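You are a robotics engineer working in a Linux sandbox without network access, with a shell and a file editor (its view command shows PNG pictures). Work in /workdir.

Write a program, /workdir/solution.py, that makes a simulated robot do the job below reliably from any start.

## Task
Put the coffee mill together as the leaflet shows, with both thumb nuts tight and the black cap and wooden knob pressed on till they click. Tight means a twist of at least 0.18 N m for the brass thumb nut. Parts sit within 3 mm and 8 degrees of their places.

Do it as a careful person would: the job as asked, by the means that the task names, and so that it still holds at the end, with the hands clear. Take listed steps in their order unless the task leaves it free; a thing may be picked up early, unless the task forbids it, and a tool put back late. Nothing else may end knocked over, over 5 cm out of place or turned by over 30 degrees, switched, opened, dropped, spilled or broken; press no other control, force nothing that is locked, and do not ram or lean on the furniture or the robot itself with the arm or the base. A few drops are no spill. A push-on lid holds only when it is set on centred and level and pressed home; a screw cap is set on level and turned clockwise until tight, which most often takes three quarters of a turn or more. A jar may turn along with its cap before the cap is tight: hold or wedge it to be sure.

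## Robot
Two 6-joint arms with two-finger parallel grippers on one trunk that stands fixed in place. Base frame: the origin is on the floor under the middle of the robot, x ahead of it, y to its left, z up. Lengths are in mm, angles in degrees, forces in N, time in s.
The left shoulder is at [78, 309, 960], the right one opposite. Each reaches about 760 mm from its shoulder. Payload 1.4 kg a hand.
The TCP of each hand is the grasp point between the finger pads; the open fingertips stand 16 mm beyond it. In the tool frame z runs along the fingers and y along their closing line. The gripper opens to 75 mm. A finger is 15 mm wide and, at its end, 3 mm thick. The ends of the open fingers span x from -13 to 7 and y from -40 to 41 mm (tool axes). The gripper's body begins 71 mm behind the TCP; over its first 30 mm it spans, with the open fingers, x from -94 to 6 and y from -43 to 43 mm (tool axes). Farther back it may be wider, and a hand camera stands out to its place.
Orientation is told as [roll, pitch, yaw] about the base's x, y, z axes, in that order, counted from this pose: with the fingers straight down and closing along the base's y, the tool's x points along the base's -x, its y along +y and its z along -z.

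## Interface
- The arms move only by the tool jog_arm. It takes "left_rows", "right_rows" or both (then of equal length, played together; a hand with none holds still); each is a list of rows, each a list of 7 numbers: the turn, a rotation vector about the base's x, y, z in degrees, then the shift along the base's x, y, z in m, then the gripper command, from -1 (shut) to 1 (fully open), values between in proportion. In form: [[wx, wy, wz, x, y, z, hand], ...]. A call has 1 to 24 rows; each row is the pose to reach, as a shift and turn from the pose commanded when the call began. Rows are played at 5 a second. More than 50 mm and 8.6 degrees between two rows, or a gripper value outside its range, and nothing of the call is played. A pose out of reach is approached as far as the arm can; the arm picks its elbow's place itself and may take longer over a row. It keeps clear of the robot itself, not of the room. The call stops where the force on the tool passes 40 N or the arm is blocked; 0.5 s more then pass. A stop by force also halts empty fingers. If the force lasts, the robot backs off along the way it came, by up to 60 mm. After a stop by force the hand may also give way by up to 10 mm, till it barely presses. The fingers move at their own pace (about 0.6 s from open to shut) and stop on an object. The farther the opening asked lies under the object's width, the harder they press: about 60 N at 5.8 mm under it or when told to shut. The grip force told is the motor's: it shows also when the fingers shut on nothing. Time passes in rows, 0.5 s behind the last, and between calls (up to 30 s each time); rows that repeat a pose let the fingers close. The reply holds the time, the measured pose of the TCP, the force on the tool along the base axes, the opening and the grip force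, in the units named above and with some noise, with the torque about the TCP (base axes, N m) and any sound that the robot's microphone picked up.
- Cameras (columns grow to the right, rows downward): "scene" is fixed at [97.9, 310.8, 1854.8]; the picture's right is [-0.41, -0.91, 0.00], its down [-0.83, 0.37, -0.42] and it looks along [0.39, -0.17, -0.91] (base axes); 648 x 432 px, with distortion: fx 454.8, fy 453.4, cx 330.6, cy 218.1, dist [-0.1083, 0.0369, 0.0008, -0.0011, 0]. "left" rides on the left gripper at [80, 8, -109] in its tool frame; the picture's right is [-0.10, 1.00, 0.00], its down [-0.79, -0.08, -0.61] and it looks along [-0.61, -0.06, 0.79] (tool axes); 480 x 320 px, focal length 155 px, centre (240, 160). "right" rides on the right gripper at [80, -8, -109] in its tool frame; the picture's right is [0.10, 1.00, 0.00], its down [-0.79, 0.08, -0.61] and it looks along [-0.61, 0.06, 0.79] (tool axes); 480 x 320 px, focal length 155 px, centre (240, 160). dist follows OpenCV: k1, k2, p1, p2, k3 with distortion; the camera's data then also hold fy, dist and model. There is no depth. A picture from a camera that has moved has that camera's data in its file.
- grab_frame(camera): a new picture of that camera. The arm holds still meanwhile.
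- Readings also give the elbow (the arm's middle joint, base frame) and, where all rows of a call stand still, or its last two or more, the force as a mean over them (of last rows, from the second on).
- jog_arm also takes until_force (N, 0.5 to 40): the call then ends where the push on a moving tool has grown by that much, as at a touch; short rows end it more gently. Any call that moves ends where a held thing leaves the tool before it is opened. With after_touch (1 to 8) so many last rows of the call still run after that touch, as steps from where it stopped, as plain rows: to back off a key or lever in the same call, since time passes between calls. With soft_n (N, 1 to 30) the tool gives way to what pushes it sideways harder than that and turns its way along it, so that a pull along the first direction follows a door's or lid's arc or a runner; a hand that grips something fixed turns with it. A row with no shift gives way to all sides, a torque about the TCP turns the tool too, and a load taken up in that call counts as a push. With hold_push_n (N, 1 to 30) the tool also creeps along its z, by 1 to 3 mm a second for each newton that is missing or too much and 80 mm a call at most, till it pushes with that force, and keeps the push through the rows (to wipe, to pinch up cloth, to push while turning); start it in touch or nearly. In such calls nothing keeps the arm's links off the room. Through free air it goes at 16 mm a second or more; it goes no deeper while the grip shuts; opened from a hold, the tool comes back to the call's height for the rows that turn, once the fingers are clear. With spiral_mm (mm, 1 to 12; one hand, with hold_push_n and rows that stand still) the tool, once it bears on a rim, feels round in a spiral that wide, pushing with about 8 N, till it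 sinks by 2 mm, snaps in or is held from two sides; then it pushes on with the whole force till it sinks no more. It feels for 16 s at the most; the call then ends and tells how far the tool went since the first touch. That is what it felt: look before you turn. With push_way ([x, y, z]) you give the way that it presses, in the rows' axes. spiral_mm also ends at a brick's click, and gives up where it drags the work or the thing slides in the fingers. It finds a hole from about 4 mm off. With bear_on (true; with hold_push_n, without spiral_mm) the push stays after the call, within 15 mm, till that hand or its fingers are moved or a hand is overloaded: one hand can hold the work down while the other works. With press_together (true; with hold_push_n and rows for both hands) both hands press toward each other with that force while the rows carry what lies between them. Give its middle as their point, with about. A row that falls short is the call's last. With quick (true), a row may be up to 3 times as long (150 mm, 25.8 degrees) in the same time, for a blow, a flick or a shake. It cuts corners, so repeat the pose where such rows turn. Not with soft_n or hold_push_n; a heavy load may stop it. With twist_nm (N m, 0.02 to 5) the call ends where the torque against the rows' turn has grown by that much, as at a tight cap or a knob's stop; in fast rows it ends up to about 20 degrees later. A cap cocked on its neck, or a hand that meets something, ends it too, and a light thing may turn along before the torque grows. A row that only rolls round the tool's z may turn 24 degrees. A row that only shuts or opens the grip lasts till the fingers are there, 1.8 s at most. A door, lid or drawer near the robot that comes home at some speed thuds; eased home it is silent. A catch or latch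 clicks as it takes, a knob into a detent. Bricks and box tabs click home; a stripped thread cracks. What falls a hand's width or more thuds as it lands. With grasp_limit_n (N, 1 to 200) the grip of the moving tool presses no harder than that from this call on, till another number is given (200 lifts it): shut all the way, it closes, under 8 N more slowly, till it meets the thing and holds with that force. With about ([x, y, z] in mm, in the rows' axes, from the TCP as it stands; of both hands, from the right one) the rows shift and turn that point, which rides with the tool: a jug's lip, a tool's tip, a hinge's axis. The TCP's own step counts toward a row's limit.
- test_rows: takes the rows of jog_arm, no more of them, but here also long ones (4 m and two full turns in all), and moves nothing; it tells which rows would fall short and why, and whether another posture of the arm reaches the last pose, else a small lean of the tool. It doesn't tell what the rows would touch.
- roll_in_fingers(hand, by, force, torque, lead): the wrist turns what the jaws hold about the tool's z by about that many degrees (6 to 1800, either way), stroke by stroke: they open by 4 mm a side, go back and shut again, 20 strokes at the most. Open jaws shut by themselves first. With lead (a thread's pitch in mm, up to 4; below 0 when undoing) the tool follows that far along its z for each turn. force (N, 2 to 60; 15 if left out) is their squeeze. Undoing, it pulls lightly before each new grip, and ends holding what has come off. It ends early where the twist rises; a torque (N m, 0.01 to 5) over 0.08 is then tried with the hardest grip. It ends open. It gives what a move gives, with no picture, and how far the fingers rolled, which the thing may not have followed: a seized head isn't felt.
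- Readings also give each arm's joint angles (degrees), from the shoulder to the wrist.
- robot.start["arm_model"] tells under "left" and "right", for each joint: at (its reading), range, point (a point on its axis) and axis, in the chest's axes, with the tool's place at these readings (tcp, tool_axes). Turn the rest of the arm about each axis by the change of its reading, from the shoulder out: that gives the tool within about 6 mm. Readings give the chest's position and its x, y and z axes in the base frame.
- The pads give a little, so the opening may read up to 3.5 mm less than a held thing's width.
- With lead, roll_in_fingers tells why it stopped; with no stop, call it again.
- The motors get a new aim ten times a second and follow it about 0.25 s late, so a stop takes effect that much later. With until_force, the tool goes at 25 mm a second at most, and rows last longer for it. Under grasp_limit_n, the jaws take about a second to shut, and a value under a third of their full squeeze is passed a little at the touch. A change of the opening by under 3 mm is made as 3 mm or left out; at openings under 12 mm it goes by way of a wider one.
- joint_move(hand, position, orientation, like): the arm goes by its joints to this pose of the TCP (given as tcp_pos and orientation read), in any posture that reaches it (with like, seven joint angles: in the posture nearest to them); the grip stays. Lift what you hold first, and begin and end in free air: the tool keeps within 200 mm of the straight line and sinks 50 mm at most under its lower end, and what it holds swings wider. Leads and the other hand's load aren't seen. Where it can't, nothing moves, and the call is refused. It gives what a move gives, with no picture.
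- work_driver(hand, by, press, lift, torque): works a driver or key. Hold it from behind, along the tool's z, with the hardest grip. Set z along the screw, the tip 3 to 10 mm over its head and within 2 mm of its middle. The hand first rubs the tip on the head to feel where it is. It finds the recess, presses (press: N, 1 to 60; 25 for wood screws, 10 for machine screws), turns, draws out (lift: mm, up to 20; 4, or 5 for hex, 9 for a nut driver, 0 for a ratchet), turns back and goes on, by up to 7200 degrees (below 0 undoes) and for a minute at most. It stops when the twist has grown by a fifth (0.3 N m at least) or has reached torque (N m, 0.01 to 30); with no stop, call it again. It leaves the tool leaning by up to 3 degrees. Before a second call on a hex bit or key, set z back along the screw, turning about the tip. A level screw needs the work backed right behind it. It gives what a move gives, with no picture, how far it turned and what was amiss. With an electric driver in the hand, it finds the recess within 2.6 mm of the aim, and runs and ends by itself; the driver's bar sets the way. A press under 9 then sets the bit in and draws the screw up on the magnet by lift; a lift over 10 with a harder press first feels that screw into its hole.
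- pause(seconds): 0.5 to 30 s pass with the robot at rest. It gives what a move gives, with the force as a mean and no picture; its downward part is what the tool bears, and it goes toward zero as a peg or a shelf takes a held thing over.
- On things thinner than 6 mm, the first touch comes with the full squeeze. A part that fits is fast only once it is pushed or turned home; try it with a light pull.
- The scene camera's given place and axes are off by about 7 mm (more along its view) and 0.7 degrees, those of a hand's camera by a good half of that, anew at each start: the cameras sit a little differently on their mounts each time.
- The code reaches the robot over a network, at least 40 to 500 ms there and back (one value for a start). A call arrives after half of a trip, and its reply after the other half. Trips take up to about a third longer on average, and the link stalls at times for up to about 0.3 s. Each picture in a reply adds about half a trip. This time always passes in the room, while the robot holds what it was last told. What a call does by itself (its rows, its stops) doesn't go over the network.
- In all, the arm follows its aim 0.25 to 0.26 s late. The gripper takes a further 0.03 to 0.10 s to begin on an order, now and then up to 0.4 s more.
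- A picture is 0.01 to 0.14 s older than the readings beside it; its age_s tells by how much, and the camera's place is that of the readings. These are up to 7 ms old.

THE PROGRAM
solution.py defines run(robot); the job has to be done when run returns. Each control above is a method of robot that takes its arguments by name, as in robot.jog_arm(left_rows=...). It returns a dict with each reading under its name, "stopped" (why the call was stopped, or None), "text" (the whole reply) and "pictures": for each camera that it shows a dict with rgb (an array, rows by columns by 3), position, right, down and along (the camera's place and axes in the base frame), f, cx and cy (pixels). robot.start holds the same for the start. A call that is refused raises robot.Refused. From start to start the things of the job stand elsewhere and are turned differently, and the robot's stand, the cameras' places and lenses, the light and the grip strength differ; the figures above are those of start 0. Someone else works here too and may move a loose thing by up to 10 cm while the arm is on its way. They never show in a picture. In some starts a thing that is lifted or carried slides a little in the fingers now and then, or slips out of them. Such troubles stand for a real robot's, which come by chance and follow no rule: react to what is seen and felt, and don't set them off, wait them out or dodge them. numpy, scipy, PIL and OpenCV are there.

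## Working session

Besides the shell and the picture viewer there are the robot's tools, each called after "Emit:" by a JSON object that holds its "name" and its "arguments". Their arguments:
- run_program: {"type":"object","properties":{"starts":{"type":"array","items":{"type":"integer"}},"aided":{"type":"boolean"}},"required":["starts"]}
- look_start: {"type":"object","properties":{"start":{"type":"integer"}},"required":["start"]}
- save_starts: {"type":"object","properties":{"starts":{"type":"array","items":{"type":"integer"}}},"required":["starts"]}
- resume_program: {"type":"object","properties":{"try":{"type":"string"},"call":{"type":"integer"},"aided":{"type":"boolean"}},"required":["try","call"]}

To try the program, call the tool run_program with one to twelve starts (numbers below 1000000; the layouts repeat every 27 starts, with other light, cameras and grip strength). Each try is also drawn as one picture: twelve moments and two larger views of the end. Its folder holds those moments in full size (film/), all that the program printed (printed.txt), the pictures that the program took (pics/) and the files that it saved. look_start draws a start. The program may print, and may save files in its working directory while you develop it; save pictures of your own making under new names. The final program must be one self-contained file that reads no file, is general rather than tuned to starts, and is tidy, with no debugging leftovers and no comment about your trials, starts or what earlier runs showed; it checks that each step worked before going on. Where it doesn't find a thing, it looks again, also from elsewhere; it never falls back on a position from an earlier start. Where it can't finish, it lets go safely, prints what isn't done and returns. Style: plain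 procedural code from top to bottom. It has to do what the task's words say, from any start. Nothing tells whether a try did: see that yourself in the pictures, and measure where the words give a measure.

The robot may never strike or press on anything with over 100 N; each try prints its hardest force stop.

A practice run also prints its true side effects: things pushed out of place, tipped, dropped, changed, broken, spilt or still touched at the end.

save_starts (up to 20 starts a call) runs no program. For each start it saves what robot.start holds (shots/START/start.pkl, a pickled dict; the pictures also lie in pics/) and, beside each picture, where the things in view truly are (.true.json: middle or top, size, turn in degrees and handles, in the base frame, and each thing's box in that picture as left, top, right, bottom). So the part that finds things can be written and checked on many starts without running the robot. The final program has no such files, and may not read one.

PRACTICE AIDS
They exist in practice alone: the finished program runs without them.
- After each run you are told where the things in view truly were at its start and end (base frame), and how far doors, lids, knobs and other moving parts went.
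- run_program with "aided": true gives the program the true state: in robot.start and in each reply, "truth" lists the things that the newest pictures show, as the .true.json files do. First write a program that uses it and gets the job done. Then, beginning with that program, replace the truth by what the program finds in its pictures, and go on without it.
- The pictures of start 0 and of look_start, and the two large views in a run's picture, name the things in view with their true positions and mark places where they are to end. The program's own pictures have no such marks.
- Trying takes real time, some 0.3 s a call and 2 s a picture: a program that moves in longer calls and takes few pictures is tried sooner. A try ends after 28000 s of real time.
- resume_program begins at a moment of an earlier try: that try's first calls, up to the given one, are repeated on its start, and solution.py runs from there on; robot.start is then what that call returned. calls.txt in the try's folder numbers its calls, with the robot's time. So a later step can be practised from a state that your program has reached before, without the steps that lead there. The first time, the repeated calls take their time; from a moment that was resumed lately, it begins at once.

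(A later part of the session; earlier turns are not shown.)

```bash
cd /workdir && sed -n 520,1000p solution.py
```

```text
        arm.q, arm.width = q, reply[hand + "_gripper_width"]
        if arm.load:
            arm.load[0].T = tool(hand) @ arm.load[1]


def hold_still():
    """Command the poses that the arms are at, so that the commanded poses are known again."""
    for hand, arm in world.arm.items():
        position, orientation = (world.reply[hand + key] for key in ("_tcp_pos", "_orientation"))
        arm.command = arm.q
        with suppress(world.robot.Refused):
            take_readings(world.robot.joint_move(hand=hand, position=position, orientation=orientation))


def play(hand, commands, **options):
    """Send joint commands as rows, splitting steps that are too long for one row."""
    arm, ahead = world.arm[hand], list(commands)[::-1]
    while ahead:
        poses = [forward(hand, arm.command)]
        while ahead and len(poses) <= 24:
            step = difference(forward(hand, ahead[-1]), poses[-1])
            if np.linalg.norm(step[:3]) > 8.3 or np.linalg.norm(step[3:]) > 48:
                ahead.append((ahead[-1] + arm.command) / 2)
            else:
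                arm.command = ahead.pop()
                poses.append(forward(hand, arm.command))
        rows = difference(np.array(poses[1:]), poses[0]) / [1, 1, 1, 1e3, 1e3, 1e3]
        rows = np.insert(rows, 6, np.clip(arm.opening / 37.5 - 1, -1, 1), axis=1)
        take_readings(world.robot.jog_arm(**{hand + "_rows": rows.tolist()}, **options))
        reason = world.reply["stopped"]
        if reason or any("out of reach" in key for key in world.reply):
            hold_still()
            if reason or np.linalg.norm(difference(forward(hand, arm.q), poses[-1])) > 30:
                raise Trouble(f"the {hand} arm was stopped: {reason or 'out of reach'}")


def strain(hand, q, force, point=PAD):
    """How far beyond q to command the joints for a point of the tool to exert a force (N)."""
    return np.degrees(force) / 1000 @ jacobian(hand, q, point)[3:] / STIFFNESS


def lag_terms(hand, q, way):
    """The matrix that turns the arm's drag into how far its joints, moving in these ways, trail their commands."""
    load, loads = world.arm[hand].load, joint_loads(q)
    carried = strain(hand, q, UP, apply(load[1], load[0].shape.middle)) if load else np.zeros(6)
    return np.c_[np.diag(way * (FRICTION[0] + FRICTION[1] * np.abs(loads))), np.diag(loads / STIFFNESS), carried]


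def command_for(hand, q, way=0):
    return q + lag_terms(hand, q, way) @ world.arm[hand].drag


def at_rest(hand):
    """The command under which the arm stays where it is and presses on nothing."""
    return command_for(hand, world.arm[hand].q)


def learn_drag(hand):
    """Refine the drag by the lag at the end of a move through free air."""
    arm = world.arm[hand]
    terms = lag_terms(hand, arm.q, arm.way)
    for j in np.flatnonzero(arm.way):
        surprise, reach = arm.command[j] - arm.q[j] - terms[j] @ arm.drag, arm.drag_doubt @ terms[j]
        gain = reach / max(terms[j] @ reach + LAG_SCATTER[j] ** 2, surprise ** 2 / 4)
        arm.drag, arm.drag_doubt = arm.drag + gain * surprise, arm.drag_doubt - np.outer(gain, reach)


def set_fingers(hand, opening, force=200):
    if world.arm[hand].opening == 0:
        play(hand, [at_rest(hand)])
    world.arm[hand].opening = opening
    play(hand, [at_rest(hand)] * 4, grasp_limit_n=force)


def follow(hand, poses, rest=2, push=0.0):
    """Lead the tool through true poses, commanding each joint ahead by what friction holds back."""
    arm = world.arm[hand]
    wanted = motor_angles(hand, np.asarray(poses))
    way, commands = np.zeros(6), []
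    for q, step in zip(wanted, np.diff(np.vstack([arm.q - BACKLASH * arm.slack, wanted]), axis=0)):
        way = np.clip(way + step / 0.25, -1, 1)
        commands.append(command_for(hand, q + BACKLASH * way, way) + strain(hand, q, -push * UP))
    before = np.vstack([arm.q, wanted])[-8:]
    play(hand, commands + commands[-1:] * rest)
    arm.way = np.trunc(way) * (way * step > 0.05) * ((way * (arm.q - before)).max(0) > 0.5)


def pulse(hand, change, J):
    """Move the fewest joints that give a small change, by a short pulse that avoids their stick-slip."""
    arm, J = world.arm[hand], J * grid(*[(0, 1)] * 6)[1:, None]
    steps = np.linalg.pinv(J, 1e-2) @ change
    miss = (((J @ steps[..., None])[..., 0] - change) ** 2).sum(1)
    miss += ((J * (PULSE_SCATTER + 0.2 * np.abs(steps[:, None]))) ** 2).sum((1, 2))
    step = np.clip(steps[miss.argmin()], -1, 1).round(3)
    way, link = np.sign(step), arm.q - BACKLASH * arm.slack
    side = (way > 0).astype(int), np.arange(6)
    start = np.where(way == 0, arm.q, link + 2 * BACKLASH * way)
    beyond = way * arm.pulse[side] + np.tanh(2 * step) / 2 / PULSE_GAIN + step * np.abs(step) / 2
    play(hand, [command_for(hand, start, 1.2 * way) + beyond, command_for(hand, start) + np.clip(step, -0.3, 0.3)])
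    made = arm.q - BACKLASH * arm.slack - link
    stuck = way * made < 0.02 * way ** 2
    arm.pulse[side] += np.clip(0.4 * way * (step - made) / PULSE_GAIN, -0.25, 0.15) + 0.1 * stuck
    arm.pulse = np.clip(arm.pulse, -0.7, 1.2)


def settle(hand, T, point=PAD, gauge=np.diag([0.9, 0.9, 0.9, 1.2, 1.2, 1.2])):
    """Bring the tool to rest at T; gauge turns the miss at one of its points into shares of what is allowed."""
    world.arm[hand].pulse *= 0.6
    for _ in range(10):
        miss = gauge @ difference(T @ shift(point), tool(hand) @ shift(point))
        if np.abs(miss).max() < 1:
            break
        pulse(hand, miss, gauge @ jacobian(hand, world.arm[hand].q, point))


def straight(start, end, step=30.0):
    change = difference(end, start)
    n = int(max(np.linalg.norm(change[:3]) / min(step / 2, 7), np.linalg.norm(change[3:]) / step)) + 1
    return nudged(start, np.outer(np.arange(1, n + 1) / n, change))


def glide(hand, end, step=6.0):
    follow(hand, straight(tool(hand), end, step))


def swing(hand, start, end):
    """Poses from start to end on an arc about the shoulder."""
    frames = [pose(about(2, heading(T[:3, 3] - SHOULDER[hand])), SHOULDER[hand]) for T in (start, end)]
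    a, b = inverse(frames[0]) @ start, inverse(frames[1]) @ end
    roll = [joints(hand, T)[5] for T in (start, end)]
    a, b = a @ pose(about(2, roll[0])), b @ pose(about(2, roll[1]))
    change, sweep = difference(b, a), difference(frames[1], frames[0])
    n = int(max(np.linalg.norm(change[:3]) / 6, np.linalg.norm(change[3:]) / 30, abs(sweep[2]) / 3.5,
                abs(roll[1] - roll[0]) / 7)) + 1
    k = np.arange(1, n + 1) / n
    spin = pose(about(2, -roll[0] - k * (roll[1] - roll[0])))
    return nudged(frames[0], np.outer(k, sweep)) @ nudged(a, np.outer(k, change)) @ spin


def way_out(hand, T, steps, opening):
    """Poses by which the arm gets from T into the open, each a small step clearer and higher than the last."""
    path, load = [T], world.arm[hand].load
    height = TABLE + STUD_TOP + 25 + T[2, 3] - balls(hand, T, opening, load)[0][:, 2].min()
    while len(path) <= steps and (clearance(hand, path[-1], opening, load) < 30 or path[-1][2, 3] < height):
        options = nudged(path[-1], chance.uniform(-1, 1, (150, 6)) * [3, 3, 3, 12, 12, 12])
        merit = np.minimum(clearance(hand, options, opening, load), 3 * joint_room(hand, options))
        path.append(options[np.argmax(np.minimum(merit, 32) + 0.25 * options[:, 2, 3])])


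def detours(hand, ends):
    """Pairs of poses, drawn in and raised from the two ends; with a load, those low and well over the table first."""
    load, ways = world.arm[hand].load, grid((0, 60, 140, 220), (0, *range(820, 1061, 40)))
    inward, height = np.moveaxis(np.array(list(product(ways, ways) if load else zip(ways, ways))), 2, 0)
    out = (ends[:, :3, 3] - SHOULDER[hand]) * [1, 1, 0]
    back = np.clip(np.linalg.norm(out, axis=1) - 280, 0, inward)
    pairs = shift(-back[..., None] * unit(out)) @ raised(ends, np.maximum(height - ends[:, 2, 3], 0))
    if load:
        x, _, z = apply(inverse(world.table.T) @ pairs @ load[1], load[0].shape.middle).T
        pairs = pairs[np.unique([1.3, 1] @ (z + np.minimum(x + 50, 0) ** 2 / 100 + back.T / 10), return_index=True)[1]]
    return pairs


def route(hand, end):
    """The lowest path to end that stays in reach and well clear of everything, or None."""
    arm = world.arm[hand]
    opening = max(arm.opening, arm.width)
    for steps in (0, 4, 10, 25):
        first, last = (way_out(hand, T, steps, opening) for T in (tool(hand), end))
        ends = np.array([first[-1], last[-1]])
        at_ends, least_room = clearance(hand, ends, opening, arm.load), min(0, joint_room(hand, ends).min()) - 1
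        pairs = detours(hand, ends)
        for vias in pairs[joint_room(hand, pairs).min(1) > least_room]:
            path = np.concatenate([straight(ends[0], vias[0], 20), swing(hand, *vias), straight(vias[1], ends[1], 20)])
            from_ends = np.linalg.norm(path[:, None, :3, 3] - ends[:, :3, 3], axis=2)
            needed = np.minimum((at_ends - 2 + 0.12 * from_ends).min(1), 22)
            if joint_room(hand, path).min() > least_room and np.all(clearance(hand, path, opening, arm.load) > needed):
                return np.concatenate([first[1:], path, last[:-1][::-1]])


def go_along(hand, path):
    """Follow a path through free air, slowly where there is little room."""
    arm = world.arm[hand]
    paces = np.clip(2 * clearance(hand, path, max(arm.opening, arm.width), arm.load) - 20, 5, 50)
    follow(hand, np.concatenate(list(map(straight, [tool(hand), *path], path, paces))), rest=3)
    learn_drag(hand)


def travel(hand, *ends):
    """Go to the first of the poses to which there is a clear way."""
    for end in ends:
        if joint_room(hand, end) > -1 and (path := route(hand, end)) is not None:
            return go_along(hand, path)
    raise Trouble(f"the {hand} arm has no clear way")


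def home(hand):
    azimuth = 25 if hand == "left" else -25
    return pose(pointing(azimuth, 10), SHOULDER[hand] + about(2, azimuth) @ [250, 0, 30])


def park(hand):
    """Draw an arm back to the trunk, though no load beyond the table; if the other arm is in its way, that one first."""
    place, load = home(hand), world.arm[hand].load
    if load:
        middle = apply(inverse(world.table.T) @ place @ load[1], load[0].shape.middle)
        place = shift(np.clip(middle, (-120, -480, 0), (0, 480, 150)) - middle) @ place
    if np.abs(difference(place, tool(hand))).max() > 15:
        if route(hand, home(hand)) is None:
            travel(OTHER[hand], home(OTHER[hand]))
        travel(hand, place, home(hand))


# ---------------------------------------------------------------- pictures

# Corners of one finger in the tool frame: its outer edge, the far edge of its pad, and its root.
FINGER_OUTER = np.array([(7.5, 1.9, 14.4), (7.4, 7.2, -13.4), (8.2, 21.9, -50.4)])
FINGER_INNER = np.array([(-2, 0, 15.1), (-15.6, 0, 0.3), (-40.4, 0, -38.4)])
FINGER_ROOT = np.array([(7.5, 0, -65), (8.5, 26, -65), (-88, 0, -65), (-88, 16, -65)])
TONES = np.array([[0.3, 0.6, 0.1], [1.2, -1.2, 0], [0.4, 0.4, -0.8]], np.float32).T
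EDGE_STEP = 0.08
SIZE_DOUBT = 0.7  # Rounded, mirroring edges make a part's size in a picture a poor guide to its distance.


def project(view, points):
    local = (points - view.T[:3, 3]) @ view.T[:3, :3]
    return view.f * local[..., :2] / np.maximum(local[..., 2:], 1e-3) + view.centre


def sample(image, pixels):
    flat = np.clip(pixels, -9, 9999).reshape(-1, 2).astype(np.float32)
    padded = np.vstack([flat, np.zeros((1000 - len(flat) % 1000, 2), np.float32)])
    values = cv2.remap(image, padded.reshape(-1, 1000, 2), None, cv2.INTER_LINEAR, borderMode=cv2.BORDER_REPLICATE)
    return values.reshape(len(padded), -1)[:len(flat)].reshape(pixels.shape[:-1] + image.shape[2:])


def camera_mount(hand, cal):
    """The camera's pose in the tool frame; calibration turns it about the fingertips."""
    return pose(turn(cal[15:18])) @ world.arm[hand].mount


def mask_hands(view):
    """Mark the pixels that show either hand, and the picture's border."""
    mask = np.zeros(view.tone.shape[:2], np.uint8)
    for hand, arm in world.arm.items():
        own = hand == view.hand
        T = view.T @ inverse(camera_mount(hand, arm.cal)) if own else tool(hand)
        tip = np.vstack([FINGER_OUTER[:2], FINGER_INNER[:2], (7.5, 0, 15.5), (7.5, 0, -13.4)])
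        shaft = np.vstack([FINGER_OUTER[1:], FINGER_INNER[1:], FINGER_ROOT[:2], tip[-1]])
        root = np.vstack([FINGER_OUTER[2], FINGER_INNER[2], FINGER_ROOT])
        hulls = [(h + [0, arm.width / 2, 0]) * [1, side, 1] for h in (tip, shaft, root) for side in (1, -1)]
        hulls += [grid((-94, 8), (-45, 45), (-63, -100)), grid((-74, -14), (-30, 30), (-100, -150))]
        for hull in hulls:
            corners = apply(T, hull)
            if ((corners - view.T[:3, 3]) @ view.T[:3, 2]).min() > 5:
                rim = cv2.convexHull(project(view, corners).round().astype(np.int32))
                cv2.fillConvexPoly(mask, rim, 1)
                cv2.polylines(mask, [rim], True, 1, 4 if own else 7)
    mask[:2] = mask[-2:] = mask[:, :2] = mask[:, -2:] = 1
    view.mask = mask.astype(np.float32)


def place_camera(view):
    cal = world.arm[view.hand].cal
    view.T = view.expected = true_pose(view.hand, cal, view.q, view.slack) @ camera_mount(view.hand, cal)


def camera_pose(picture):
    R = np.c_[picture["right"], picture["down"], picture["along"]]
    return pose(Rotation.from_matrix(R).as_matrix(), picture["position"])


def look(hand):
    """A hand camera's picture as log brightness, redness and yellowness, with its gradients."""
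    arm, picture = world.arm[hand], world.robot.grab_frame(camera=hand)["pictures"][hand]
    light = cv2.GaussianBlur(picture["rgb"].astype(np.float32), (0, 0), 0.5) + 25
    tone = np.log(light) @ TONES
    gx, gy = (cv2.Sobel(tone, cv2.CV_32F, dx, 1 - dx) / 5 for dx in (1, 0))
    view = Record(hand=hand, f=picture["f"], centre=np.array([picture["cx"], picture["cy"]]) - 0.5,
                  light=light, tone=tone, slopes=np.dstack([(gx * gx).sum(2), (gx * gy).sum(2), (gy * gy).sum(2)]),
                  q=joints(hand, camera_pose(picture) @ inverse(arm.told_mount)), slack=arm.slack.copy(),
                  doubt=0.6, body=None)
    place_camera(view)
    mask_hands(view)
    return view


# ---------------------------------------------------------------- fitting outlines to pictures

def in_picture(view, edges):
    """Edge samples in base axes with their pixels, their normals there and their weights."""
    points = edges[:, :3]
    pixels = project(view, points)
    along = project(view, points + edges[:, 3:]) - pixels
    return Record(points=points, pixels=pixels, normals=unit(along)[:, ::-1] * [1, -1],
                  weights=np.minimum(np.linalg.norm(along, axis=1) / 3, 1))


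def visible_edges(view, item, among=None, masked=True):
    """The item's edge samples that neither it, the other things nor the hands hide."""
    eye = view.T[:3, 3]
    edges = outline(item.shape, apply(inverse(item.T), eye))
    edges = np.c_[apply(item.T, edges[:, :3]), edges[:, 3:] @ item.T[:3, :3].T]
    edges = edges[(edges[:, :3] - eye) @ view.T[:3, 2] > 15]
    if masked:
        edges = edges[sample(view.mask, project(view, edges[:, :3])) == 0]
    others = [t for t in (world.things.values() if among is None else among) if t.name != item.name]
    for other in [item] + others:
        edges = edges[~hidden_by(other, edges[:, :3], eye)]
    return in_picture(view, edges)


def best_views(views, item, count):
    return sorted(views, key=lambda view: -visible_edges(view, item).weights.sum())[:count]


def match(view, pixels, normals, reach):
    """Offset along each normal to the likeliest edge within reach, and how clear that edge is."""
    s = np.arange(-reach - 1.5, reach + 1.6, 0.5)
    across, along = pixels[:, None] + s[:, None] * normals[:, None], (normals[:, ::-1] * [1, -1])[:, None]
    profile = sum(sample(view.light, across + k * along) for k in (-1, 0, 1))
    slope = np.linalg.norm((profile[:, 3:] - profile[:, :-3]) @ TONES, axis=2)
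    contrast = ((np.log(profile[:, 4:-1] / profile[:, 1:-4]) @ TONES) ** 2).sum(2)
    before, peak, after = slope[:, :-2], slope[:, 1:-1], slope[:, 2:]
    offset = s[1:-4] + 0.75 + np.clip(0.25 * (before - after) / np.minimum(before - 2 * peak + after, -1e-6), -1, 1)
    clear = np.where((peak >= before) & (peak > after), contrast / (contrast + EDGE_STEP ** 2), 0)
    best = np.arange(len(pixels)), np.argmax(clear / (1 + (2 * offset / reach) ** 2), 1)
    return offset[best], clear[best]


def edge_terms(view, edges, points, pivot, reach):
    """Normal equations for a nudge of the points about pivot, and the weight of matched edges."""
    offset, clear = match(view, project(view, points), edges.normals, reach)
    local = (points - view.T[:3, 3]) @ view.T[:3, :3]
    depth = -(edges.normals * local[:, :2]).sum(1) / local[:, 2]
    G = (np.c_[edges.normals, depth] * view.f / local[:, 2:]) @ view.T[:3, :3].T
    J = np.c_[np.radians(np.cross(points - pivot, G)), G]
    weights = edges.weights * clear / (1 + (4 * offset / reach) ** 2)
    weighted = J.T * weights / (reach / 3) ** 2
    return weighted @ J, weighted @ offset, weights.sum()


def firmness(turn_spread, shift_spread):
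    return np.diag(np.r_[np.ones(3) / turn_spread, np.ones(3) / shift_spread] ** 2)


def lever(origin, T):
    """The matrix that turns a nudge of origin into the nudge of T that goes with it."""
    matrix = np.eye(6)
    matrix[3:, :3] = np.radians(np.cross(np.eye(3), T[:3, 3] - origin[:3, 3])).T
    return matrix


def fit(views, item, prior, reaches=(4, 3, 3, 2, 2, 2), expected=None, among=None):
    """Move the item till its edges lie on the pictures'; prior is its firmness at the expected pose.

    Sets item.score, the share of its edges that were found, and item.seen, their number.
    """
    expected = item.T if expected is None else expected
    doubts, offsets = np.zeros((len(views), 6, 6)), np.zeros((len(views), 6, 1))
    if item.kind not in ("body", "table", "leaflet"):  # Each view may show a part a little off its place.
        for doubt, view in zip(doubts, views):
            ray = (item.T[:3, 3] - view.T[:3, 3]) * SIZE_DOUBT / np.ptp(item.shape.edges[:, 1])
            doubt[3:, 3:] = np.outer(ray, ray) + view.doubt ** 2 * np.eye(3)
    for k, reach in enumerate(reaches):
        if k % 3 == 0:
            start, seen = item.T, [visible_edges(view, item, among) for view in views]
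        H, b, found = map(np.array, zip(*[
            edge_terms(view, edges, apply(item.T @ inverse(start), edges.points) + offset, item.T[:3, 3], reach)
            for view, edges, offset in zip(views, seen, offsets[:, 3:, 0])]))
        trust = inverse(np.eye(6) + H @ doubts)
        H, b = trust @ H, trust @ (b[..., None] + H @ offsets)
        step = np.linalg.solve(H.sum(0) + prior, b.sum(0)[:, 0] - prior @ difference(item.T, expected))
        item.T, offsets = nudged(item.T, step), doubts @ (b - H @ step[:, None])
    item.seen, item.firm = sum(edges.weights.sum() for edges in seen), H.sum(0)
    item.score = found.sum() / (item.seen + 3)
    return item.score


def edge_response(view, pixels, normals):
    xx, xy, yy = np.moveaxis(sample(view.slopes, pixels), -1, 0)
    across = xx * normals[:, 0] ** 2 + 2 * xy * normals[:, 0] * normals[:, 1] + yy * normals[:, 1] ** 2
    return np.maximum(3 * across - 2 * (xx + yy), 0) / (xx + yy + EDGE_STEP ** 2)


def sweep(views, item, moves, among=()):
    """How well the item's edges meet the pictures' after each of many moves."""
    found, total = np.zeros(len(moves)), np.full(len(moves), 5.0)
    for view in views:
        edges = visible_edges(view, item, among, masked=False)
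        few = slice(None, None, len(edges.points) // 150 + 1)
        pixels = project(view, apply(moves, edges.points[few]))
        weights = (1 - sample(view.mask, pixels)) * edges.weights[few] * few.step
        found += (edge_response(view, pixels, edges.normals[few]) * weights).sum(1)
        total += 0.75 * weights.sum(1) + 0.25 * edges.weights.sum()
    return found / total


def search(views, item, prior, span, step, tries=3):
    """Fit the item from the best few places within span (x, y, z) of where it is expected."""
    expected = item.T
    shifts = grid(*[step * np.arange(-int(s / step), int(s / step) + 1) for s in span])
    scores, results = sweep(views, item, shift(shifts)), []
    for k in range(tries + 1):
        best = shifts[np.argmax(scores)] * (k < tries)
        scores[np.linalg.norm(shifts - best, axis=1) < 2.5 * step] = -1
        item.T = shift(best) @ expected
        fit(views, item, prior, expected=expected)
        results.append(dict(vars(item)))
    vars(item).update(max(results, key=lambda r: r["score"]))
    return item.score


def best_fit(views, item, poses, shifts, prior):
    """A copy of the item, fitted from the best few of the poses, each at the best of the shifts."""
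    guesses = [thing(item.name, item.kind, T) for T in poses]
    for guess in guesses:
        scores = sweep(views, guess, shift(shifts))
        guess.T, guess.score = shift(shifts[scores.argmax()]) @ guess.T, scores.max()
    return max(sorted(guesses, key=lambda g: -g.score)[:3], key=lambda g: fit(views, g, prior))


def align(view, edges, offset, prior):
    """The share of the edges that are found once the camera is fitted to them from an offset, and its pose."""
    moved = Record(**{**vars(view), "T": shift(offset) @ view.expected})
    for reach in (5, 4, 4, 3, 3, 2, 2, 2):
        H, b, found = edge_terms(moved, edges, edges.points, moved.T[:3, 3], reach)
        moved.T = nudged(moved.T, -np.linalg.solve(H + prior, b + prior @ difference(moved.T, view.expected)))
    return found / (edges.weights.sum() + 3), moved.T


def anchor(view):
    """Correct a view's camera pose by the edges of the mill as far as it stands."""
    seen = [vars(visible_edges(view, item)) for item in world.things.values() if item.state == "fitted"]
    edges = Record(**{key: np.concatenate([e[key] for e in seen]) for key in seen[0]})

    def meeting(shifts, every=1):
        pixels = project(view, edges.points[::every] - shifts[:, None])
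        return edge_response(view, pixels, edges.normals[::every]) @ edges.weights[::every]

    near = grid(*[np.arange(-6, 7)] * 2) @ view.T[:3, :2].T
    score, T = align(view, edges, near[np.argmax(meeting(near) - 0.2 * (near ** 2).sum(1))], firmness(0.4, 2))
    plenty = edges.weights.sum() > 100
    if plenty and score < 0.47:  # A stretched arm may be much farther from where it is read.
        far = grid(*[np.arange(-21, 22, 1.5)] * 2, np.arange(-16, 17, 4)) @ view.T[:3, :3].T
        scores, needed = meeting(far, len(edges.points) // 250 + 1), max(score + 0.04, 0.35)
        for _ in range(3):
            offset = far[scores.argmax()]
            scores[np.linalg.norm(far - offset, axis=1) < 5] = -1
            if (result := align(view, edges, offset, firmness(1, 8)))[0] > max(score, needed):
                score, T = result
    view.T, view.score, view.sure, view.doubt = T, score, plenty and score > 0.33, 0.15
    return view


# ---------------------------------------------------------------- calibration

def calibrate_mount(hand, views, widths):
    """Find where the camera sits on the hand from the outline of the fingers."""
    arm, seen = world.arm[hand], []
    for view, width in zip(views, widths):
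        lines = [(c + [0, width / 2, 0]) * [1, s, 1] for c in (FINGER_OUTER, FINGER_INNER) for s in (1, -1)]
        camera = Record(**{**vars(view), "T": arm.told_mount})
        seen.append((camera, in_picture(camera, np.vstack([line(a, b) for c in lines for a, b in zip(c, c[1:])]))))
    shifts = grid(*[np.arange(-12, 12.1, 1.5)] * 3)
    offset = shifts[np.argmax(sum(edge_response(v, project(v, e.points + shifts[:, None]), e.normals) @ e.weights
                                  for v, e in seen))]
    for reach in (3, 3, 2, 2, 2, 2):
        H, b, _ = map(sum, zip(*[edge_terms(v, e, e.points + offset, 0, reach) for v, e in seen]))
        offset = offset + np.linalg.solve(H[3:, 3:] + np.eye(3), b[3:])
    arm.mount = shift(-offset) @ arm.told_mount


def sight_body(view, guess, tries):
    """Find the body near a guess in a view whose camera pose is still unsure; sets view.body."""
    middle = apply(guess, SHAPES["body"].middle)
    ray = middle - view.T[:3, 3]
    side = unit(np.cross(ray, UP))
    shifts = grid(*[np.arange(-8, 9)] * 2) @ [side, unit(np.cross(ray, side))] * np.linalg.norm(ray) / 120
    guesses = []
    for spread in np.linspace(0, 1.3, tries):
```

Emit:
{"name": "run_program", "arguments": {"starts": [223,224,225,226,227,228,229,230,231,232,233,234]}}

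```text
start 223: the program ran to its end; ended at 2498 s after 1816 calls; force stops 0; side effects: none; picture: runs/054_start223/film.png
truly, at the start (base frame, mm): grounds drawer middle [447.0, -289.0, 761.0], turned 7.0 degrees; ring burr middle [352.0, 529.0, 749.0], turned 115.0 degrees; burr spindle middle [434.0, 341.0, 806.0], turned -14.0 degrees; bean hopper middle [563.0, -21.0, 763.0], turned 163.0 degrees; brass bush middle [425.0, 287.0, 749.0], turned -153.0 degrees; hopper lid middle [495.0, 425.0, 752.0], turned 75.0 degrees; grind dial middle [477.0, 102.0, 749.0], turned -133.0 degrees; mill crank middle [582.0, -172.0, 755.0], turned 22.0 degrees; brass thumb nut middle [569.0, -255.0, 749.0], turned -135.0 degrees; brass thumb nut middle [433.0, -135.0, 749.0], turned -72.0 degrees; black spindle cap middle [438.0, 575.0, 750.0], turned -32.0 degrees; wooden crank knob middle [414.0, -29.0, 754.0], turned -141.0 degrees; leaflet middle [652.0, 527.0, 888.0], turned -93.0 degrees
truly, at the end (base frame, mm): grounds drawer middle [554.0, 173.0, 771.0], turned -90.0 degrees; bean hopper middle [569.0, 173.0, 841.0], turned 90.0 degrees; hopper lid middle [568.0, 173.0, 870.0], turned 40.0 degrees; grind dial middle [568.0, 173.0, 891.0], turned -90.0 degrees; mill crank middle [568.0, 126.0, 913.0], turned -90.0 degrees; brass thumb nut middle [570.0, 99.0, 832.0], turned -105.0 degrees; brass thumb nut middle [570.0, 247.0, 832.0], turned -66.0 degrees; black spindle cap middle [567.0, 173.0, 930.0], turned -75.0 degrees; wooden crank knob middle [568.0, 76.0, 923.0], turned -138.0 degrees; leaflet middle [652.0, 527.0, 888.0], turned -93.0 degrees
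The mill is put together.

start 224: the program ran to its end; ended at 2850 s after 2017 calls; force stops 0; side effects: none; picture: runs/054_start224/film.png
truly, at the start (base frame, mm): grounds drawer middle [618.0, -213.0, 761.0], turned 97.0 degrees; ring burr middle [527.0, 169.0, 749.0], turned -17.0 degrees; burr spindle middle [543.0, 248.0, 806.0], turned 87.0 degrees; bean hopper middle [486.0, -338.0, 763.0], turned -178.0 degrees; brass bush middle [500.0, 469.0, 749.0], turned 60.0 degrees; hopper lid middle [420.0, 219.0, 752.0], turned 44.0 degrees; grind dial middle [452.0, 392.0, 749.0], turned -1.0 degrees; mill crank middle [560.0, -465.0, 755.0], turned -3.0 degrees; brass thumb nut middle [493.0, -141.0, 749.0], turned -137.0 degrees; brass thumb nut middle [475.0, -197.0, 749.0], turned -128.0 degrees; black spindle cap middle [527.0, 390.0, 750.0], turned -180.0 degrees; wooden crank knob middle [430.0, -96.0, 754.0], turned -35.0 degrees; leaflet middle [694.0, 367.0, 888.0], turned -97.0 degrees
truly, at the end (base frame, mm): grounds drawer middle [588.0, 18.0, 771.0], turned -94.0 degrees; bean hopper middle [605.0, 16.0, 841.0], turned -95.0 degrees; hopper lid middle [604.0, 16.0, 870.0], turned 19.0 degrees; grind dial middle [605.0, 16.0, 891.0], turned -37.0 degrees; mill crank middle [600.0, -31.0, 913.0], turned -95.0 degrees; brass thumb nut middle [612.0, 90.0, 832.0], turned -147.0 degrees; brass thumb nut middle [598.0, -57.0, 832.0], turned -115.0 degrees; black spindle cap middle [605.0, 15.0, 931.0], turned 142.0 degrees; wooden crank knob middle [595.0, -81.0, 923.0], turned -158.0 degrees; leaflet middle [694.0, 367.0, 888.0], turned -97.0 degrees
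Trouble: the crank does not go onto the hexagon
Trouble: the crank is not seen at its place
Trouble: not found: crank
The mill is put together.

start 225: the program ran to its end; ended at 2964 s after 1712 calls; force stops 0; side effects: none; picture: runs/054_start225/film.png
truly, at the start (base frame, mm): grounds drawer middle [422.0, -403.0, 761.0], turned -163.0 degrees; ring burr middle [406.0, 117.0, 749.0], turned -140.0 degrees; burr spindle middle [667.0, 86.0, 806.0], turned -170.0 degrees; bean hopper middle [541.0, -229.0, 763.0], turned -96.0 degrees; brass bush middle [342.0, 342.0, 749.0], turned -71.0 degrees; hopper lid middle [446.0, 316.0, 752.0], turned -92.0 degrees; grind dial middle [479.0, 440.0, 749.0], turned 79.0 degrees; mill crank middle [411.0, -36.0, 755.0], turned -152.0 degrees; brass thumb nut middle [656.0, 28.0, 749.0], turned 35.0 degrees; brass thumb nut middle [422.0, -113.0, 749.0], turned -160.0 degrees; black spindle cap middle [388.0, 486.0, 750.0], turned 42.0 degrees; wooden crank knob middle [663.0, -421.0, 754.0], turned -12.0 degrees; leaflet middle [629.0, 384.0, 888.0], turned -87.0 degrees; red tape gun middle [260.0, 792.0, 769.0], turned 13.0 degrees
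truly, at the end (base frame, mm): grounds drawer middle [536.0, 35.0, 771.0], turned -89.0 degrees; bean hopper middle [552.0, 35.0, 841.0], turned -87.0 degrees; hopper lid middle [551.0, 35.0, 870.0], turned -126.0 degrees; grind dial middle [552.0, 35.0, 891.0], turned 32.0 degrees; mill crank middle [554.0, -12.0, 913.0], turned -88.0 degrees; brass thumb nut middle [550.0, 109.0, 832.0], turned 89.0 degrees; brass thumb nut middle [557.0, -38.0, 832.0], turned -131.0 degrees; black spindle cap middle [552.0, 35.0, 930.0], turned -15.0 degrees; wooden crank knob middle [555.0, -61.0, 923.0], turned -88.0 degrees; leaflet middle [629.0, 384.0, 888.0], turned -87.0 degrees
The mill is put together.

start 226: the program ran to its end; ended at 2517 s after 1790 calls; force stops 0; side effects: none; picture: runs/054_start226/film.png
truly, at the start (base frame, mm): grounds drawer middle [547.0, -147.0, 761.0], turned 68.0 degrees; ring burr middle [469.0, 206.0, 749.0], turned -77.0 degrees; burr spindle middle [314.0, 370.0, 806.0], turned 140.0 degrees; bean hopper middle [343.0, 97.0, 763.0], turned -93.0 degrees; brass bush middle [474.0, 288.0, 749.0], turned -104.0 degrees; hopper lid middle [397.0, 466.0, 752.0], turned -177.0 degrees; grind dial middle [331.0, 275.0, 749.0], turned -169.0 degrees; mill crank middle [388.0, -277.0, 755.0], turned 0.0 degrees; brass thumb nut middle [367.0, -68.0, 749.0], turned -93.0 degrees; brass thumb nut middle [594.0, -411.0, 749.0], turned 31.0 degrees; black spindle cap middle [414.0, 313.0, 750.0], turned -134.0 degrees; wooden crank knob middle [363.0, -410.0, 754.0], turned -60.0 degrees; leaflet middle [575.0, 385.0, 888.0], turned -89.0 degrees
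truly, at the end (base frame, mm): grounds drawer middle [487.0, 25.0, 771.0], turned -90.0 degrees; bean hopper middle [502.0, 25.0, 841.0], turned -90.0 degrees; hopper lid middle [502.0, 26.0, 870.0], turned 128.0 degrees; grind dial middle [502.0, 25.0, 891.0], turned 152.0 degrees; mill crank middle [501.0, -22.0, 913.0], turned -91.0 degrees; brass thumb nut middle [503.0, 100.0, 832.0], turned -105.0 degrees; brass thumb nut middle [503.0, -48.0, 832.0], turned 79.0 degrees; black spindle cap middle [502.0, 25.0, 930.0], turned -160.0 degrees; wooden crank knob middle [500.0, -71.0, 924.0], turned 136.0 degrees; leaflet middle [575.0, 385.0, 888.0], turned -89.0 degrees
Trouble: the fingers do not get down to the dial
Trouble: the fingers do not get down to the dial
The mill is put together.

start 227: the program ran to its end; ended at 2388 s after 1675 calls; force stops 0; side effects: none; picture: runs/054_start227/film.png
truly, at the start (base frame, mm): grounds drawer middle [511.0, -353.0, 761.0], turned -105.0 degrees; ring burr middle [467.0, 448.0, 749.0], turned -16.0 degrees; burr spindle middle [465.0, 520.0, 806.0], turned 29.0 degrees; bean hopper middle [464.0, -80.0, 763.0], turned 179.0 degrees; brass bush middle [456.0, 363.0, 749.0], turned 61.0 degrees; hopper lid middle [410.0, 226.0, 752.0], turned -59.0 degrees; grind dial middle [395.0, 506.0, 749.0], turned 174.0 degrees; mill crank middle [600.0, -204.0, 755.0], turned -1.0 degrees; brass thumb nut middle [437.0, -215.0, 749.0], turned -178.0 degrees; brass thumb nut middle [378.0, 105.0, 749.0], turned 66.0 degrees; black spindle cap middle [385.0, 423.0, 750.0], turned -132.0 degrees; wooden crank knob middle [504.0, -227.0, 754.0], turned -78.0 degrees; leaflet middle [617.0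, 429.0, 888.0], turned -94.0 degrees
truly, at the end (base frame, mm): grounds drawer middle [527.0, 90.0, 771.0], turned -92.0 degrees; bean hopper middle [542.0, 89.0, 841.0], turned 89.0 degrees; hopper lid middle [542.0, 90.0, 870.0], turned -71.0 degrees; grind dial middle [541.0, 89.0, 891.0], turned 90.0 degrees; mill crank middle [540.0, 41.0, 913.0], turned -90.0 degrees; brass thumb nut middle [541.0, 16.0, 832.0], turned -151.0 degrees; brass thumb nut middle [545.0, 164.0, 832.0], turned 53.0 degrees; black spindle cap middle [541.0, 88.0, 931.0], turned -168.0 degrees; wooden crank knob middle [540.0, -8.0, 922.0], turned -154.0 degrees; leaflet middle [617.0, 429.0, 888.0], turned -94.0 degrees
The mill is put together.

start 228: the program ran to its end; ended at 2208 s after 1475 calls; force stops 0; side effects: none; picture: runs/054_start228/film.png
truly, at the start (base frame, mm): grounds drawer middle [529.0, -423.0, 761.0], turned -60.0 degrees; ring burr middle [375.0, -98.0, 749.0], turned 45.0 degrees; burr spindle middle [381.0, 250.0, 806.0], turned 18.0 degrees; bean hopper middle [515.0, -245.0, 763.0], turned 168.0 degrees; brass bush middle [326.0, -4.0, 749.0], turned 9.0 degrees; hopper lid middle [386.0, 134.0, 752.0], turned -109.0 degrees; grind dial middle [414.0, 352.0, 749.0], turned 61.0 degrees; mill crank middle [350.0, -259.0, 755.0], turned -96.0 degrees; brass thumb nut middle [347.0, -473.0, 749.0], turned 3.0 degrees; brass thumb nut middle [424.0, -352.0, 749.0], turned -25.0 degrees; black spindle cap middle [304.0, 375.0, 750.0], turned 151.0 degrees; wooden crank knob middle [286.0, -91.0, 754.0], turned 134.0 degrees
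truly, at the end (base frame, mm): grounds drawer middle [482.0, -10.0, 771.0], turned -90.0 degrees; bean hopper middle [498.0, -10.0, 841.0], turned -91.0 degrees; hopper lid middle [497.0, -9.0, 870.0], turned -135.0 degrees; mill crank middle [497.0, -57.0, 913.0], turned -91.0 degrees; brass thumb nut middle [497.0, -84.0, 832.0], turned 76.0 degrees; brass thumb nut middle [500.0, 64.0, 832.0], turned 58.0 degrees; wooden crank knob middle [286.0, -91.0, 754.0], turned 134.0 degrees; leaflet middle [596.0, 333.0, 888.0], turned -91.0 degrees; red tape gun middle [254.0, 764.0, 769.0], turned 9.0 degrees
Trouble: the cap does not go down
Trouble: the cap is not seen at its place
Trouble: not found: cap
Trouble: the cap is not seen at its place
Trouble: the cap or its place cannot be reached
Trouble: the cap or its place cannot be reached
Trouble: the cap or its place cannot be reached
Trouble: the cap or its place cannot be reached
Trouble: the cap or its place cannot be reached
Trouble: the cap or its place cannot be reached
Giving up: the cap or its place cannot be reached
Not fitted: cap, knob

start 229: the program ran to its end; ended at 3714 s after 2134 calls; force stops 0; side effects: none; picture: runs/054_start229/film.png
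truly, at the start (base frame, mm): grounds drawer middle [474.0, -339.0, 761.0], turned 93.0 degrees; ring burr middle [617.0, 52.0, 749.0], turned -39.0 degrees; burr spindle middle [456.0, 306.0, 806.0], turned -135.0 degrees; bean hopper middle [493.0, -131.0, 763.0], turned -18.0 degrees; brass bush middle [610.0, 141.0, 749.0], turned 177.0 degrees; hopper lid middle [392.0, 486.0, 752.0], turned 104.0 degrees; grind dial middle [302.0, 400.0, 749.0], turned 64.0 degrees; mill crank middle [340.0, 89.0, 755.0], turned -71.0 degrees; brass thumb nut middle [582.0, -306.0, 749.0], turned -102.0 degrees; brass thumb nut middle [563.0, -249.0, 749.0], turned 83.0 degrees; black spindle cap middle [305.0, 496.0, 750.0], turned 63.0 degrees; wooden crank knob middle [320.0, -72.0, 754.0], turned 168.0 degrees; leaflet middle [554.0, 464.0, 888.0], turned -84.0 degrees
truly, at the end (base frame, mm): grounds drawer middle [484.0, 109.0, 771.0], turned -84.0 degrees; bean hopper middle [499.0, 112.0, 841.0], turned -84.0 degrees; hopper lid middle [499.0, 112.0, 870.0], turned 54.0 degrees; grind dial middle [500.0, 111.0, 891.0], turned -23.0 degrees; mill crank middle [505.0, 64.0, 913.0], turned -84.0 degrees; brass thumb nut middle [508.0, 38.0, 832.0], turned -67.0 degrees; brass thumb nut middle [492.0, 185.0, 832.0], turned 101.0 degrees; black spindle cap middle [500.0, 110.0, 931.0], turned 2.0 degrees; wooden crank knob middle [510.0, 14.0, 923.0], turned -142.0 degrees; leaflet middle [554.0, 464.0, 888.0], turned -84.0 degrees
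The mill is put together.

start 230: the program ran to its end; ended at 2692 s after 1683 calls; force stops 0; side effects: none; picture: runs/054_start230/film.png
truly, at the start (base frame, mm): grounds drawer middle [432.0, -253.0, 761.0], turned -107.0 degrees; ring burr middle [458.0, 346.0, 749.0], turned -125.0 degrees; burr spindle middle [450.0, 449.0, 806.0], turned -18.0 degrees; bean hopper middle [335.0, 138.0, 763.0], turned -99.0 degrees; brass bush middle [457.0, 267.0, 749.0], turned 169.0 degrees; hopper lid middle [296.0, 305.0, 752.0], turned 75.0 degrees; grind dial middle [348.0, 618.0, 749.0], turned -101.0 degrees; mill crank middle [427.0, -132.0, 755.0], turned -165.0 degrees; brass thumb nut middle [546.0, -125.0, 749.0], turned 30.0 degrees; brass thumb nut middle [410.0, -15.0, 749.0], turned -39.0 degrees; black spindle cap middle [440.0, 515.0, 750.0], turned 54.0 degrees; wooden crank knob middle [564.0, -33.0, 754.0], turned 44.0 degrees; leaflet middle [582.0, 472.0, 888.0], turned -91.0 degrees
truly, at the end (base frame, mm): grounds drawer middle [486.0, 110.0, 771.0], turned -92.0 degrees; bean hopper middle [501.0, 111.0, 841.0], turned -92.0 degrees; hopper lid middle [500.0, 110.0, 870.0], turned 45.0 degrees; grind dial middle [501.0, 110.0, 891.0], turned -155.0 degrees; mill crank middle [498.0, 63.0, 913.0], turned -93.0 degrees; brass thumb nut middle [499.0, 36.0, 832.0], turned 46.0 degrees; brass thumb nut middle [504.0, 184.0, 832.0], turned -76.0 degrees; black spindle cap middle [501.0, 110.0, 930.0], turned 5.0 degrees; wooden crank knob middle [496.0, 14.0, 924.0], turned 145.0 degrees; leaflet middle [582.0, 472.0, 888.0], turned -91.0 degrees
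Trouble: the crank does not go on
The mill is put together.

start 231: the program ran to its end; ended at 2426 s after 1547 calls; force stops 0; side effects: none; picture: runs/054_start231/film.png
truly, at the start (base frame, mm): grounds drawer middle [518.0, -258.0, 761.0], turned 76.0 degrees; ring burr middle [359.0, 257.0, 749.0], turned 153.0 degrees; burr spindle middle [442.0, 412.0, 806.0], turned 140.0 degrees; bean hopper middle [565.0, -69.0, 763.0], turned -16.0 degrees; brass bush middle [365.0, 588.0, 749.0], turned -126.0 degrees; hopper lid middle [334.0, 487.0, 752.0], turned -151.0 degrees; grind dial middle [434.0, 615.0, 749.0], turned 95.0 degrees; mill crank middle [363.0, 100.0, 755.0], turned 104.0 degrees; brass thumb nut middle [448.0, 40.0, 749.0], turned -91.0 degrees; brass thumb nut middle [375.0, -200.0, 749.0], turned -126.0 degrees; black spindle cap middle [356.0, 387.0, 750.0], turned -179.0 degrees; wooden crank knob middle [395.0, -110.0, 754.0], turned 152.0 degrees; leaflet middle [559.0, 562.0, 888.0], turned -84.0 degrees
truly, at the end (base frame, mm): grounds drawer middle [486.0, 207.0, 771.0], turned -84.0 degrees; bean hopper middle [501.0, 210.0, 841.0], turned -85.0 degrees; hopper lid middle [501.0, 209.0, 870.0], turned 166.0 degrees; grind dial middle [501.0, 210.0, 891.0], turned 87.0 degrees; mill crank middle [506.0, 163.0, 913.0], turned -84.0 degrees; brass thumb nut middle [495.0, 284.0, 832.0], turned -118.0 degrees; brass thumb nut middle [509.0, 136.0, 832.0], turned -132.0 degrees; black spindle cap middle [501.0, 209.0, 930.0], turned 146.0 degrees; wooden crank knob middle [511.0, 113.0, 923.0], turned -133.0 degrees; leaflet middle [559.0, 562.0, 888.0], turned -84.0 degrees
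The mill is put together.

start 232: the program ran to its end; ended at 2321 s after 1624 calls; force stops 0; side effects: none; picture: runs/054_start232/film.png
truly, at the start (base frame, mm): grounds drawer middle [482.0, -287.0, 761.0], turned 9.0 degrees; ring burr middle [491.0, 330.0, 749.0], turned 50.0 degrees; burr spindle middle [557.0, 559.0, 806.0], turned 134.0 degrees; bean hopper middle [459.0, -112.0, 763.0], turned -135.0 degrees; brass bush middle [486.0, 490.0, 749.0], turned 61.0 degrees; hopper lid middle [382.0, 407.0, 752.0], turned 54.0 degrees; grind dial middle [441.0, 251.0, 749.0], turned -46.0 degrees; mill crank middle [388.0, 117.0, 755.0], turned 34.0 degrees; brass thumb nut middle [353.0, -302.0, 749.0], turned 7.0 degrees; brass thumb nut middle [356.0, -374.0, 749.0], turned 107.0 degrees; black spindle cap middle [484.0, 554.0, 750.0], turned -31.0 degrees; wooden crank knob middle [285.0, 71.0, 754.0], turned -60.0 degrees; leaflet middle [652.0, 439.0, 888.0], turned -96.0 degrees
truly, at the end (base frame, mm): grounds drawer middle [509.0, 106.0, 771.0], turned -96.0 degrees; bean hopper middle [524.0, 104.0, 841.0], turned -96.0 degrees; hopper lid middle [523.0, 104.0, 870.0], turned 7.0 degrees; grind dial middle [523.0, 104.0, 891.0], turned -90.0 degrees; mill crank middle [520.0, 57.0, 913.0], turned -93.0 degrees; brass thumb nut middle [532.0, 179.0, 832.0], turned 24.0 degrees; brass thumb nut middle [517.0, 31.0, 832.0], turned 162.0 degrees; black spindle cap middle [523.0, 104.0, 931.0], turned -93.0 degrees; leaflet middle [652.0, 439.0, 888.0], turned -96.0 degrees
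Trouble: the crank is no longer where it was
The mill is put together.

start 233: the program ran to its end; ended at 2486 s after 1748 calls; force stops 0; side effects: none; picture: runs/054_start233/film.png
truly, at the start (base frame, mm): grounds drawer middle [599.0, -108.0, 761.0], turned -3.0 degrees; ring burr middle [345.0, 161.0, 749.0], turned -171.0 degrees; burr spindle middle [489.0, 572.0, 806.0], turned -66.0 degrees; bean hopper middle [498.0, -88.0, 763.0], turned -85.0 degrees; brass bush middle [494.0, 332.0, 749.0], turned 154.0 degrees; hopper lid middle [370.0, 324.0, 752.0], turned 43.0 degrees; grind dial middle [445.0, 68.0, 749.0], turned 83.0 degrees; mill crank middle [368.0, -229.0, 755.0], turned -95.0 degrees; brass thumb nut middle [381.0, 21.0, 749.0], turned -2.0 degrees; brass thumb nut middle [421.0, -260.0, 749.0], turned -39.0 degrees; black spindle cap middle [409.0, 540.0, 750.0], turned 149.0 degrees; wooden crank knob middle [551.0, -256.0, 754.0], turned -137.0 degrees; leaflet middle [607.0, 491.0, 888.0], turned -89.0 degrees
truly, at the end (base frame, mm): grounds drawer middle [513.0, 145.0, 771.0], turned -92.0 degrees; bean hopper middle [529.0, 146.0, 841.0], turned -92.0 degrees; hopper lid middle [530.0, 145.0, 870.0], turned 15.0 degrees; grind dial middle [529.0, 145.0, 891.0], turned 92.0 degrees; mill crank middle [527.0, 98.0, 913.0], turned -92.0 degrees; brass thumb nut middle [532.0, 219.0, 832.0], turned -23.0 degrees; brass thumb nut middle [527.0, 71.0, 832.0], turned -20.0 degrees; black spindle cap middle [529.0, 145.0, 930.0], turned 93.0 degrees; wooden crank knob middle [525.0, 48.0, 924.0], turned -129.0 degrees; leaflet middle [607.0, 491.0, 888.0], turned -89.0 degrees
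The mill is put together.

start 234: the program ran to its end; ended at 3338 s after 1723 calls; force stops 0; side effects: none; picture: runs/054_start234/film.png
truly, at the start (base frame, mm): grounds drawer middle [506.0, -40.0, 761.0], turned -83.0 degrees; ring burr middle [371.0, 396.0, 749.0], turned 57.0 degrees; burr spindle middle [362.0, 177.0, 806.0], turned -78.0 degrees; bean hopper middle [642.0, -27.0, 763.0], turned -99.0 degrees; brass bush middle [354.0, 493.0, 749.0], turned -35.0 degrees; hopper lid middle [481.0, 363.0, 752.0], turned -95.0 degrees; grind dial middle [499.0, 574.0, 749.0], turned 127.0 degrees; mill crank middle [408.0, -62.0, 755.0], turned -99.0 degrees; brass thumb nut middle [374.0, 76.0, 749.0], turned 177.0 degrees; brass thumb nut middle [511.0, -150.0, 749.0], turned 123.0 degrees; black spindle cap middle [433.0, 144.0, 750.0], turned -167.0 degrees; wooden crank knob middle [409.0, -254.0, 754.0], turned 156.0 degrees; leaflet middle [628.0, 527.0, 888.0], turned -87.0 degrees
truly, at the end (base frame, mm): grounds drawer middle [538.0, 176.0, 771.0], turned -87.0 degrees; bean hopper middle [554.0, 178.0, 841.0], turned -87.0 degrees; hopper lid middle [553.0, 178.0, 870.0], turned -121.0 degrees; grind dial middle [553.0, 178.0, 891.0], turned 93.0 degrees; mill crank middle [555.0, 131.0, 913.0], turned -87.0 degrees; brass thumb nut middle [551.0, 252.0, 832.0], turned 149.0 degrees; brass thumb nut middle [558.0, 104.0, 832.0], turned 120.0 degrees; black spindle cap middle [553.0, 177.0, 930.0], turned -159.0 degrees; wooden crank knob middle [557.0, 81.0, 924.0], turned -148.0 degrees; leaflet middle [628.0, 527.0, 888.0], turned -87.0 degrees
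Trouble: the right nut is no longer where it was
The mill is put together.
```

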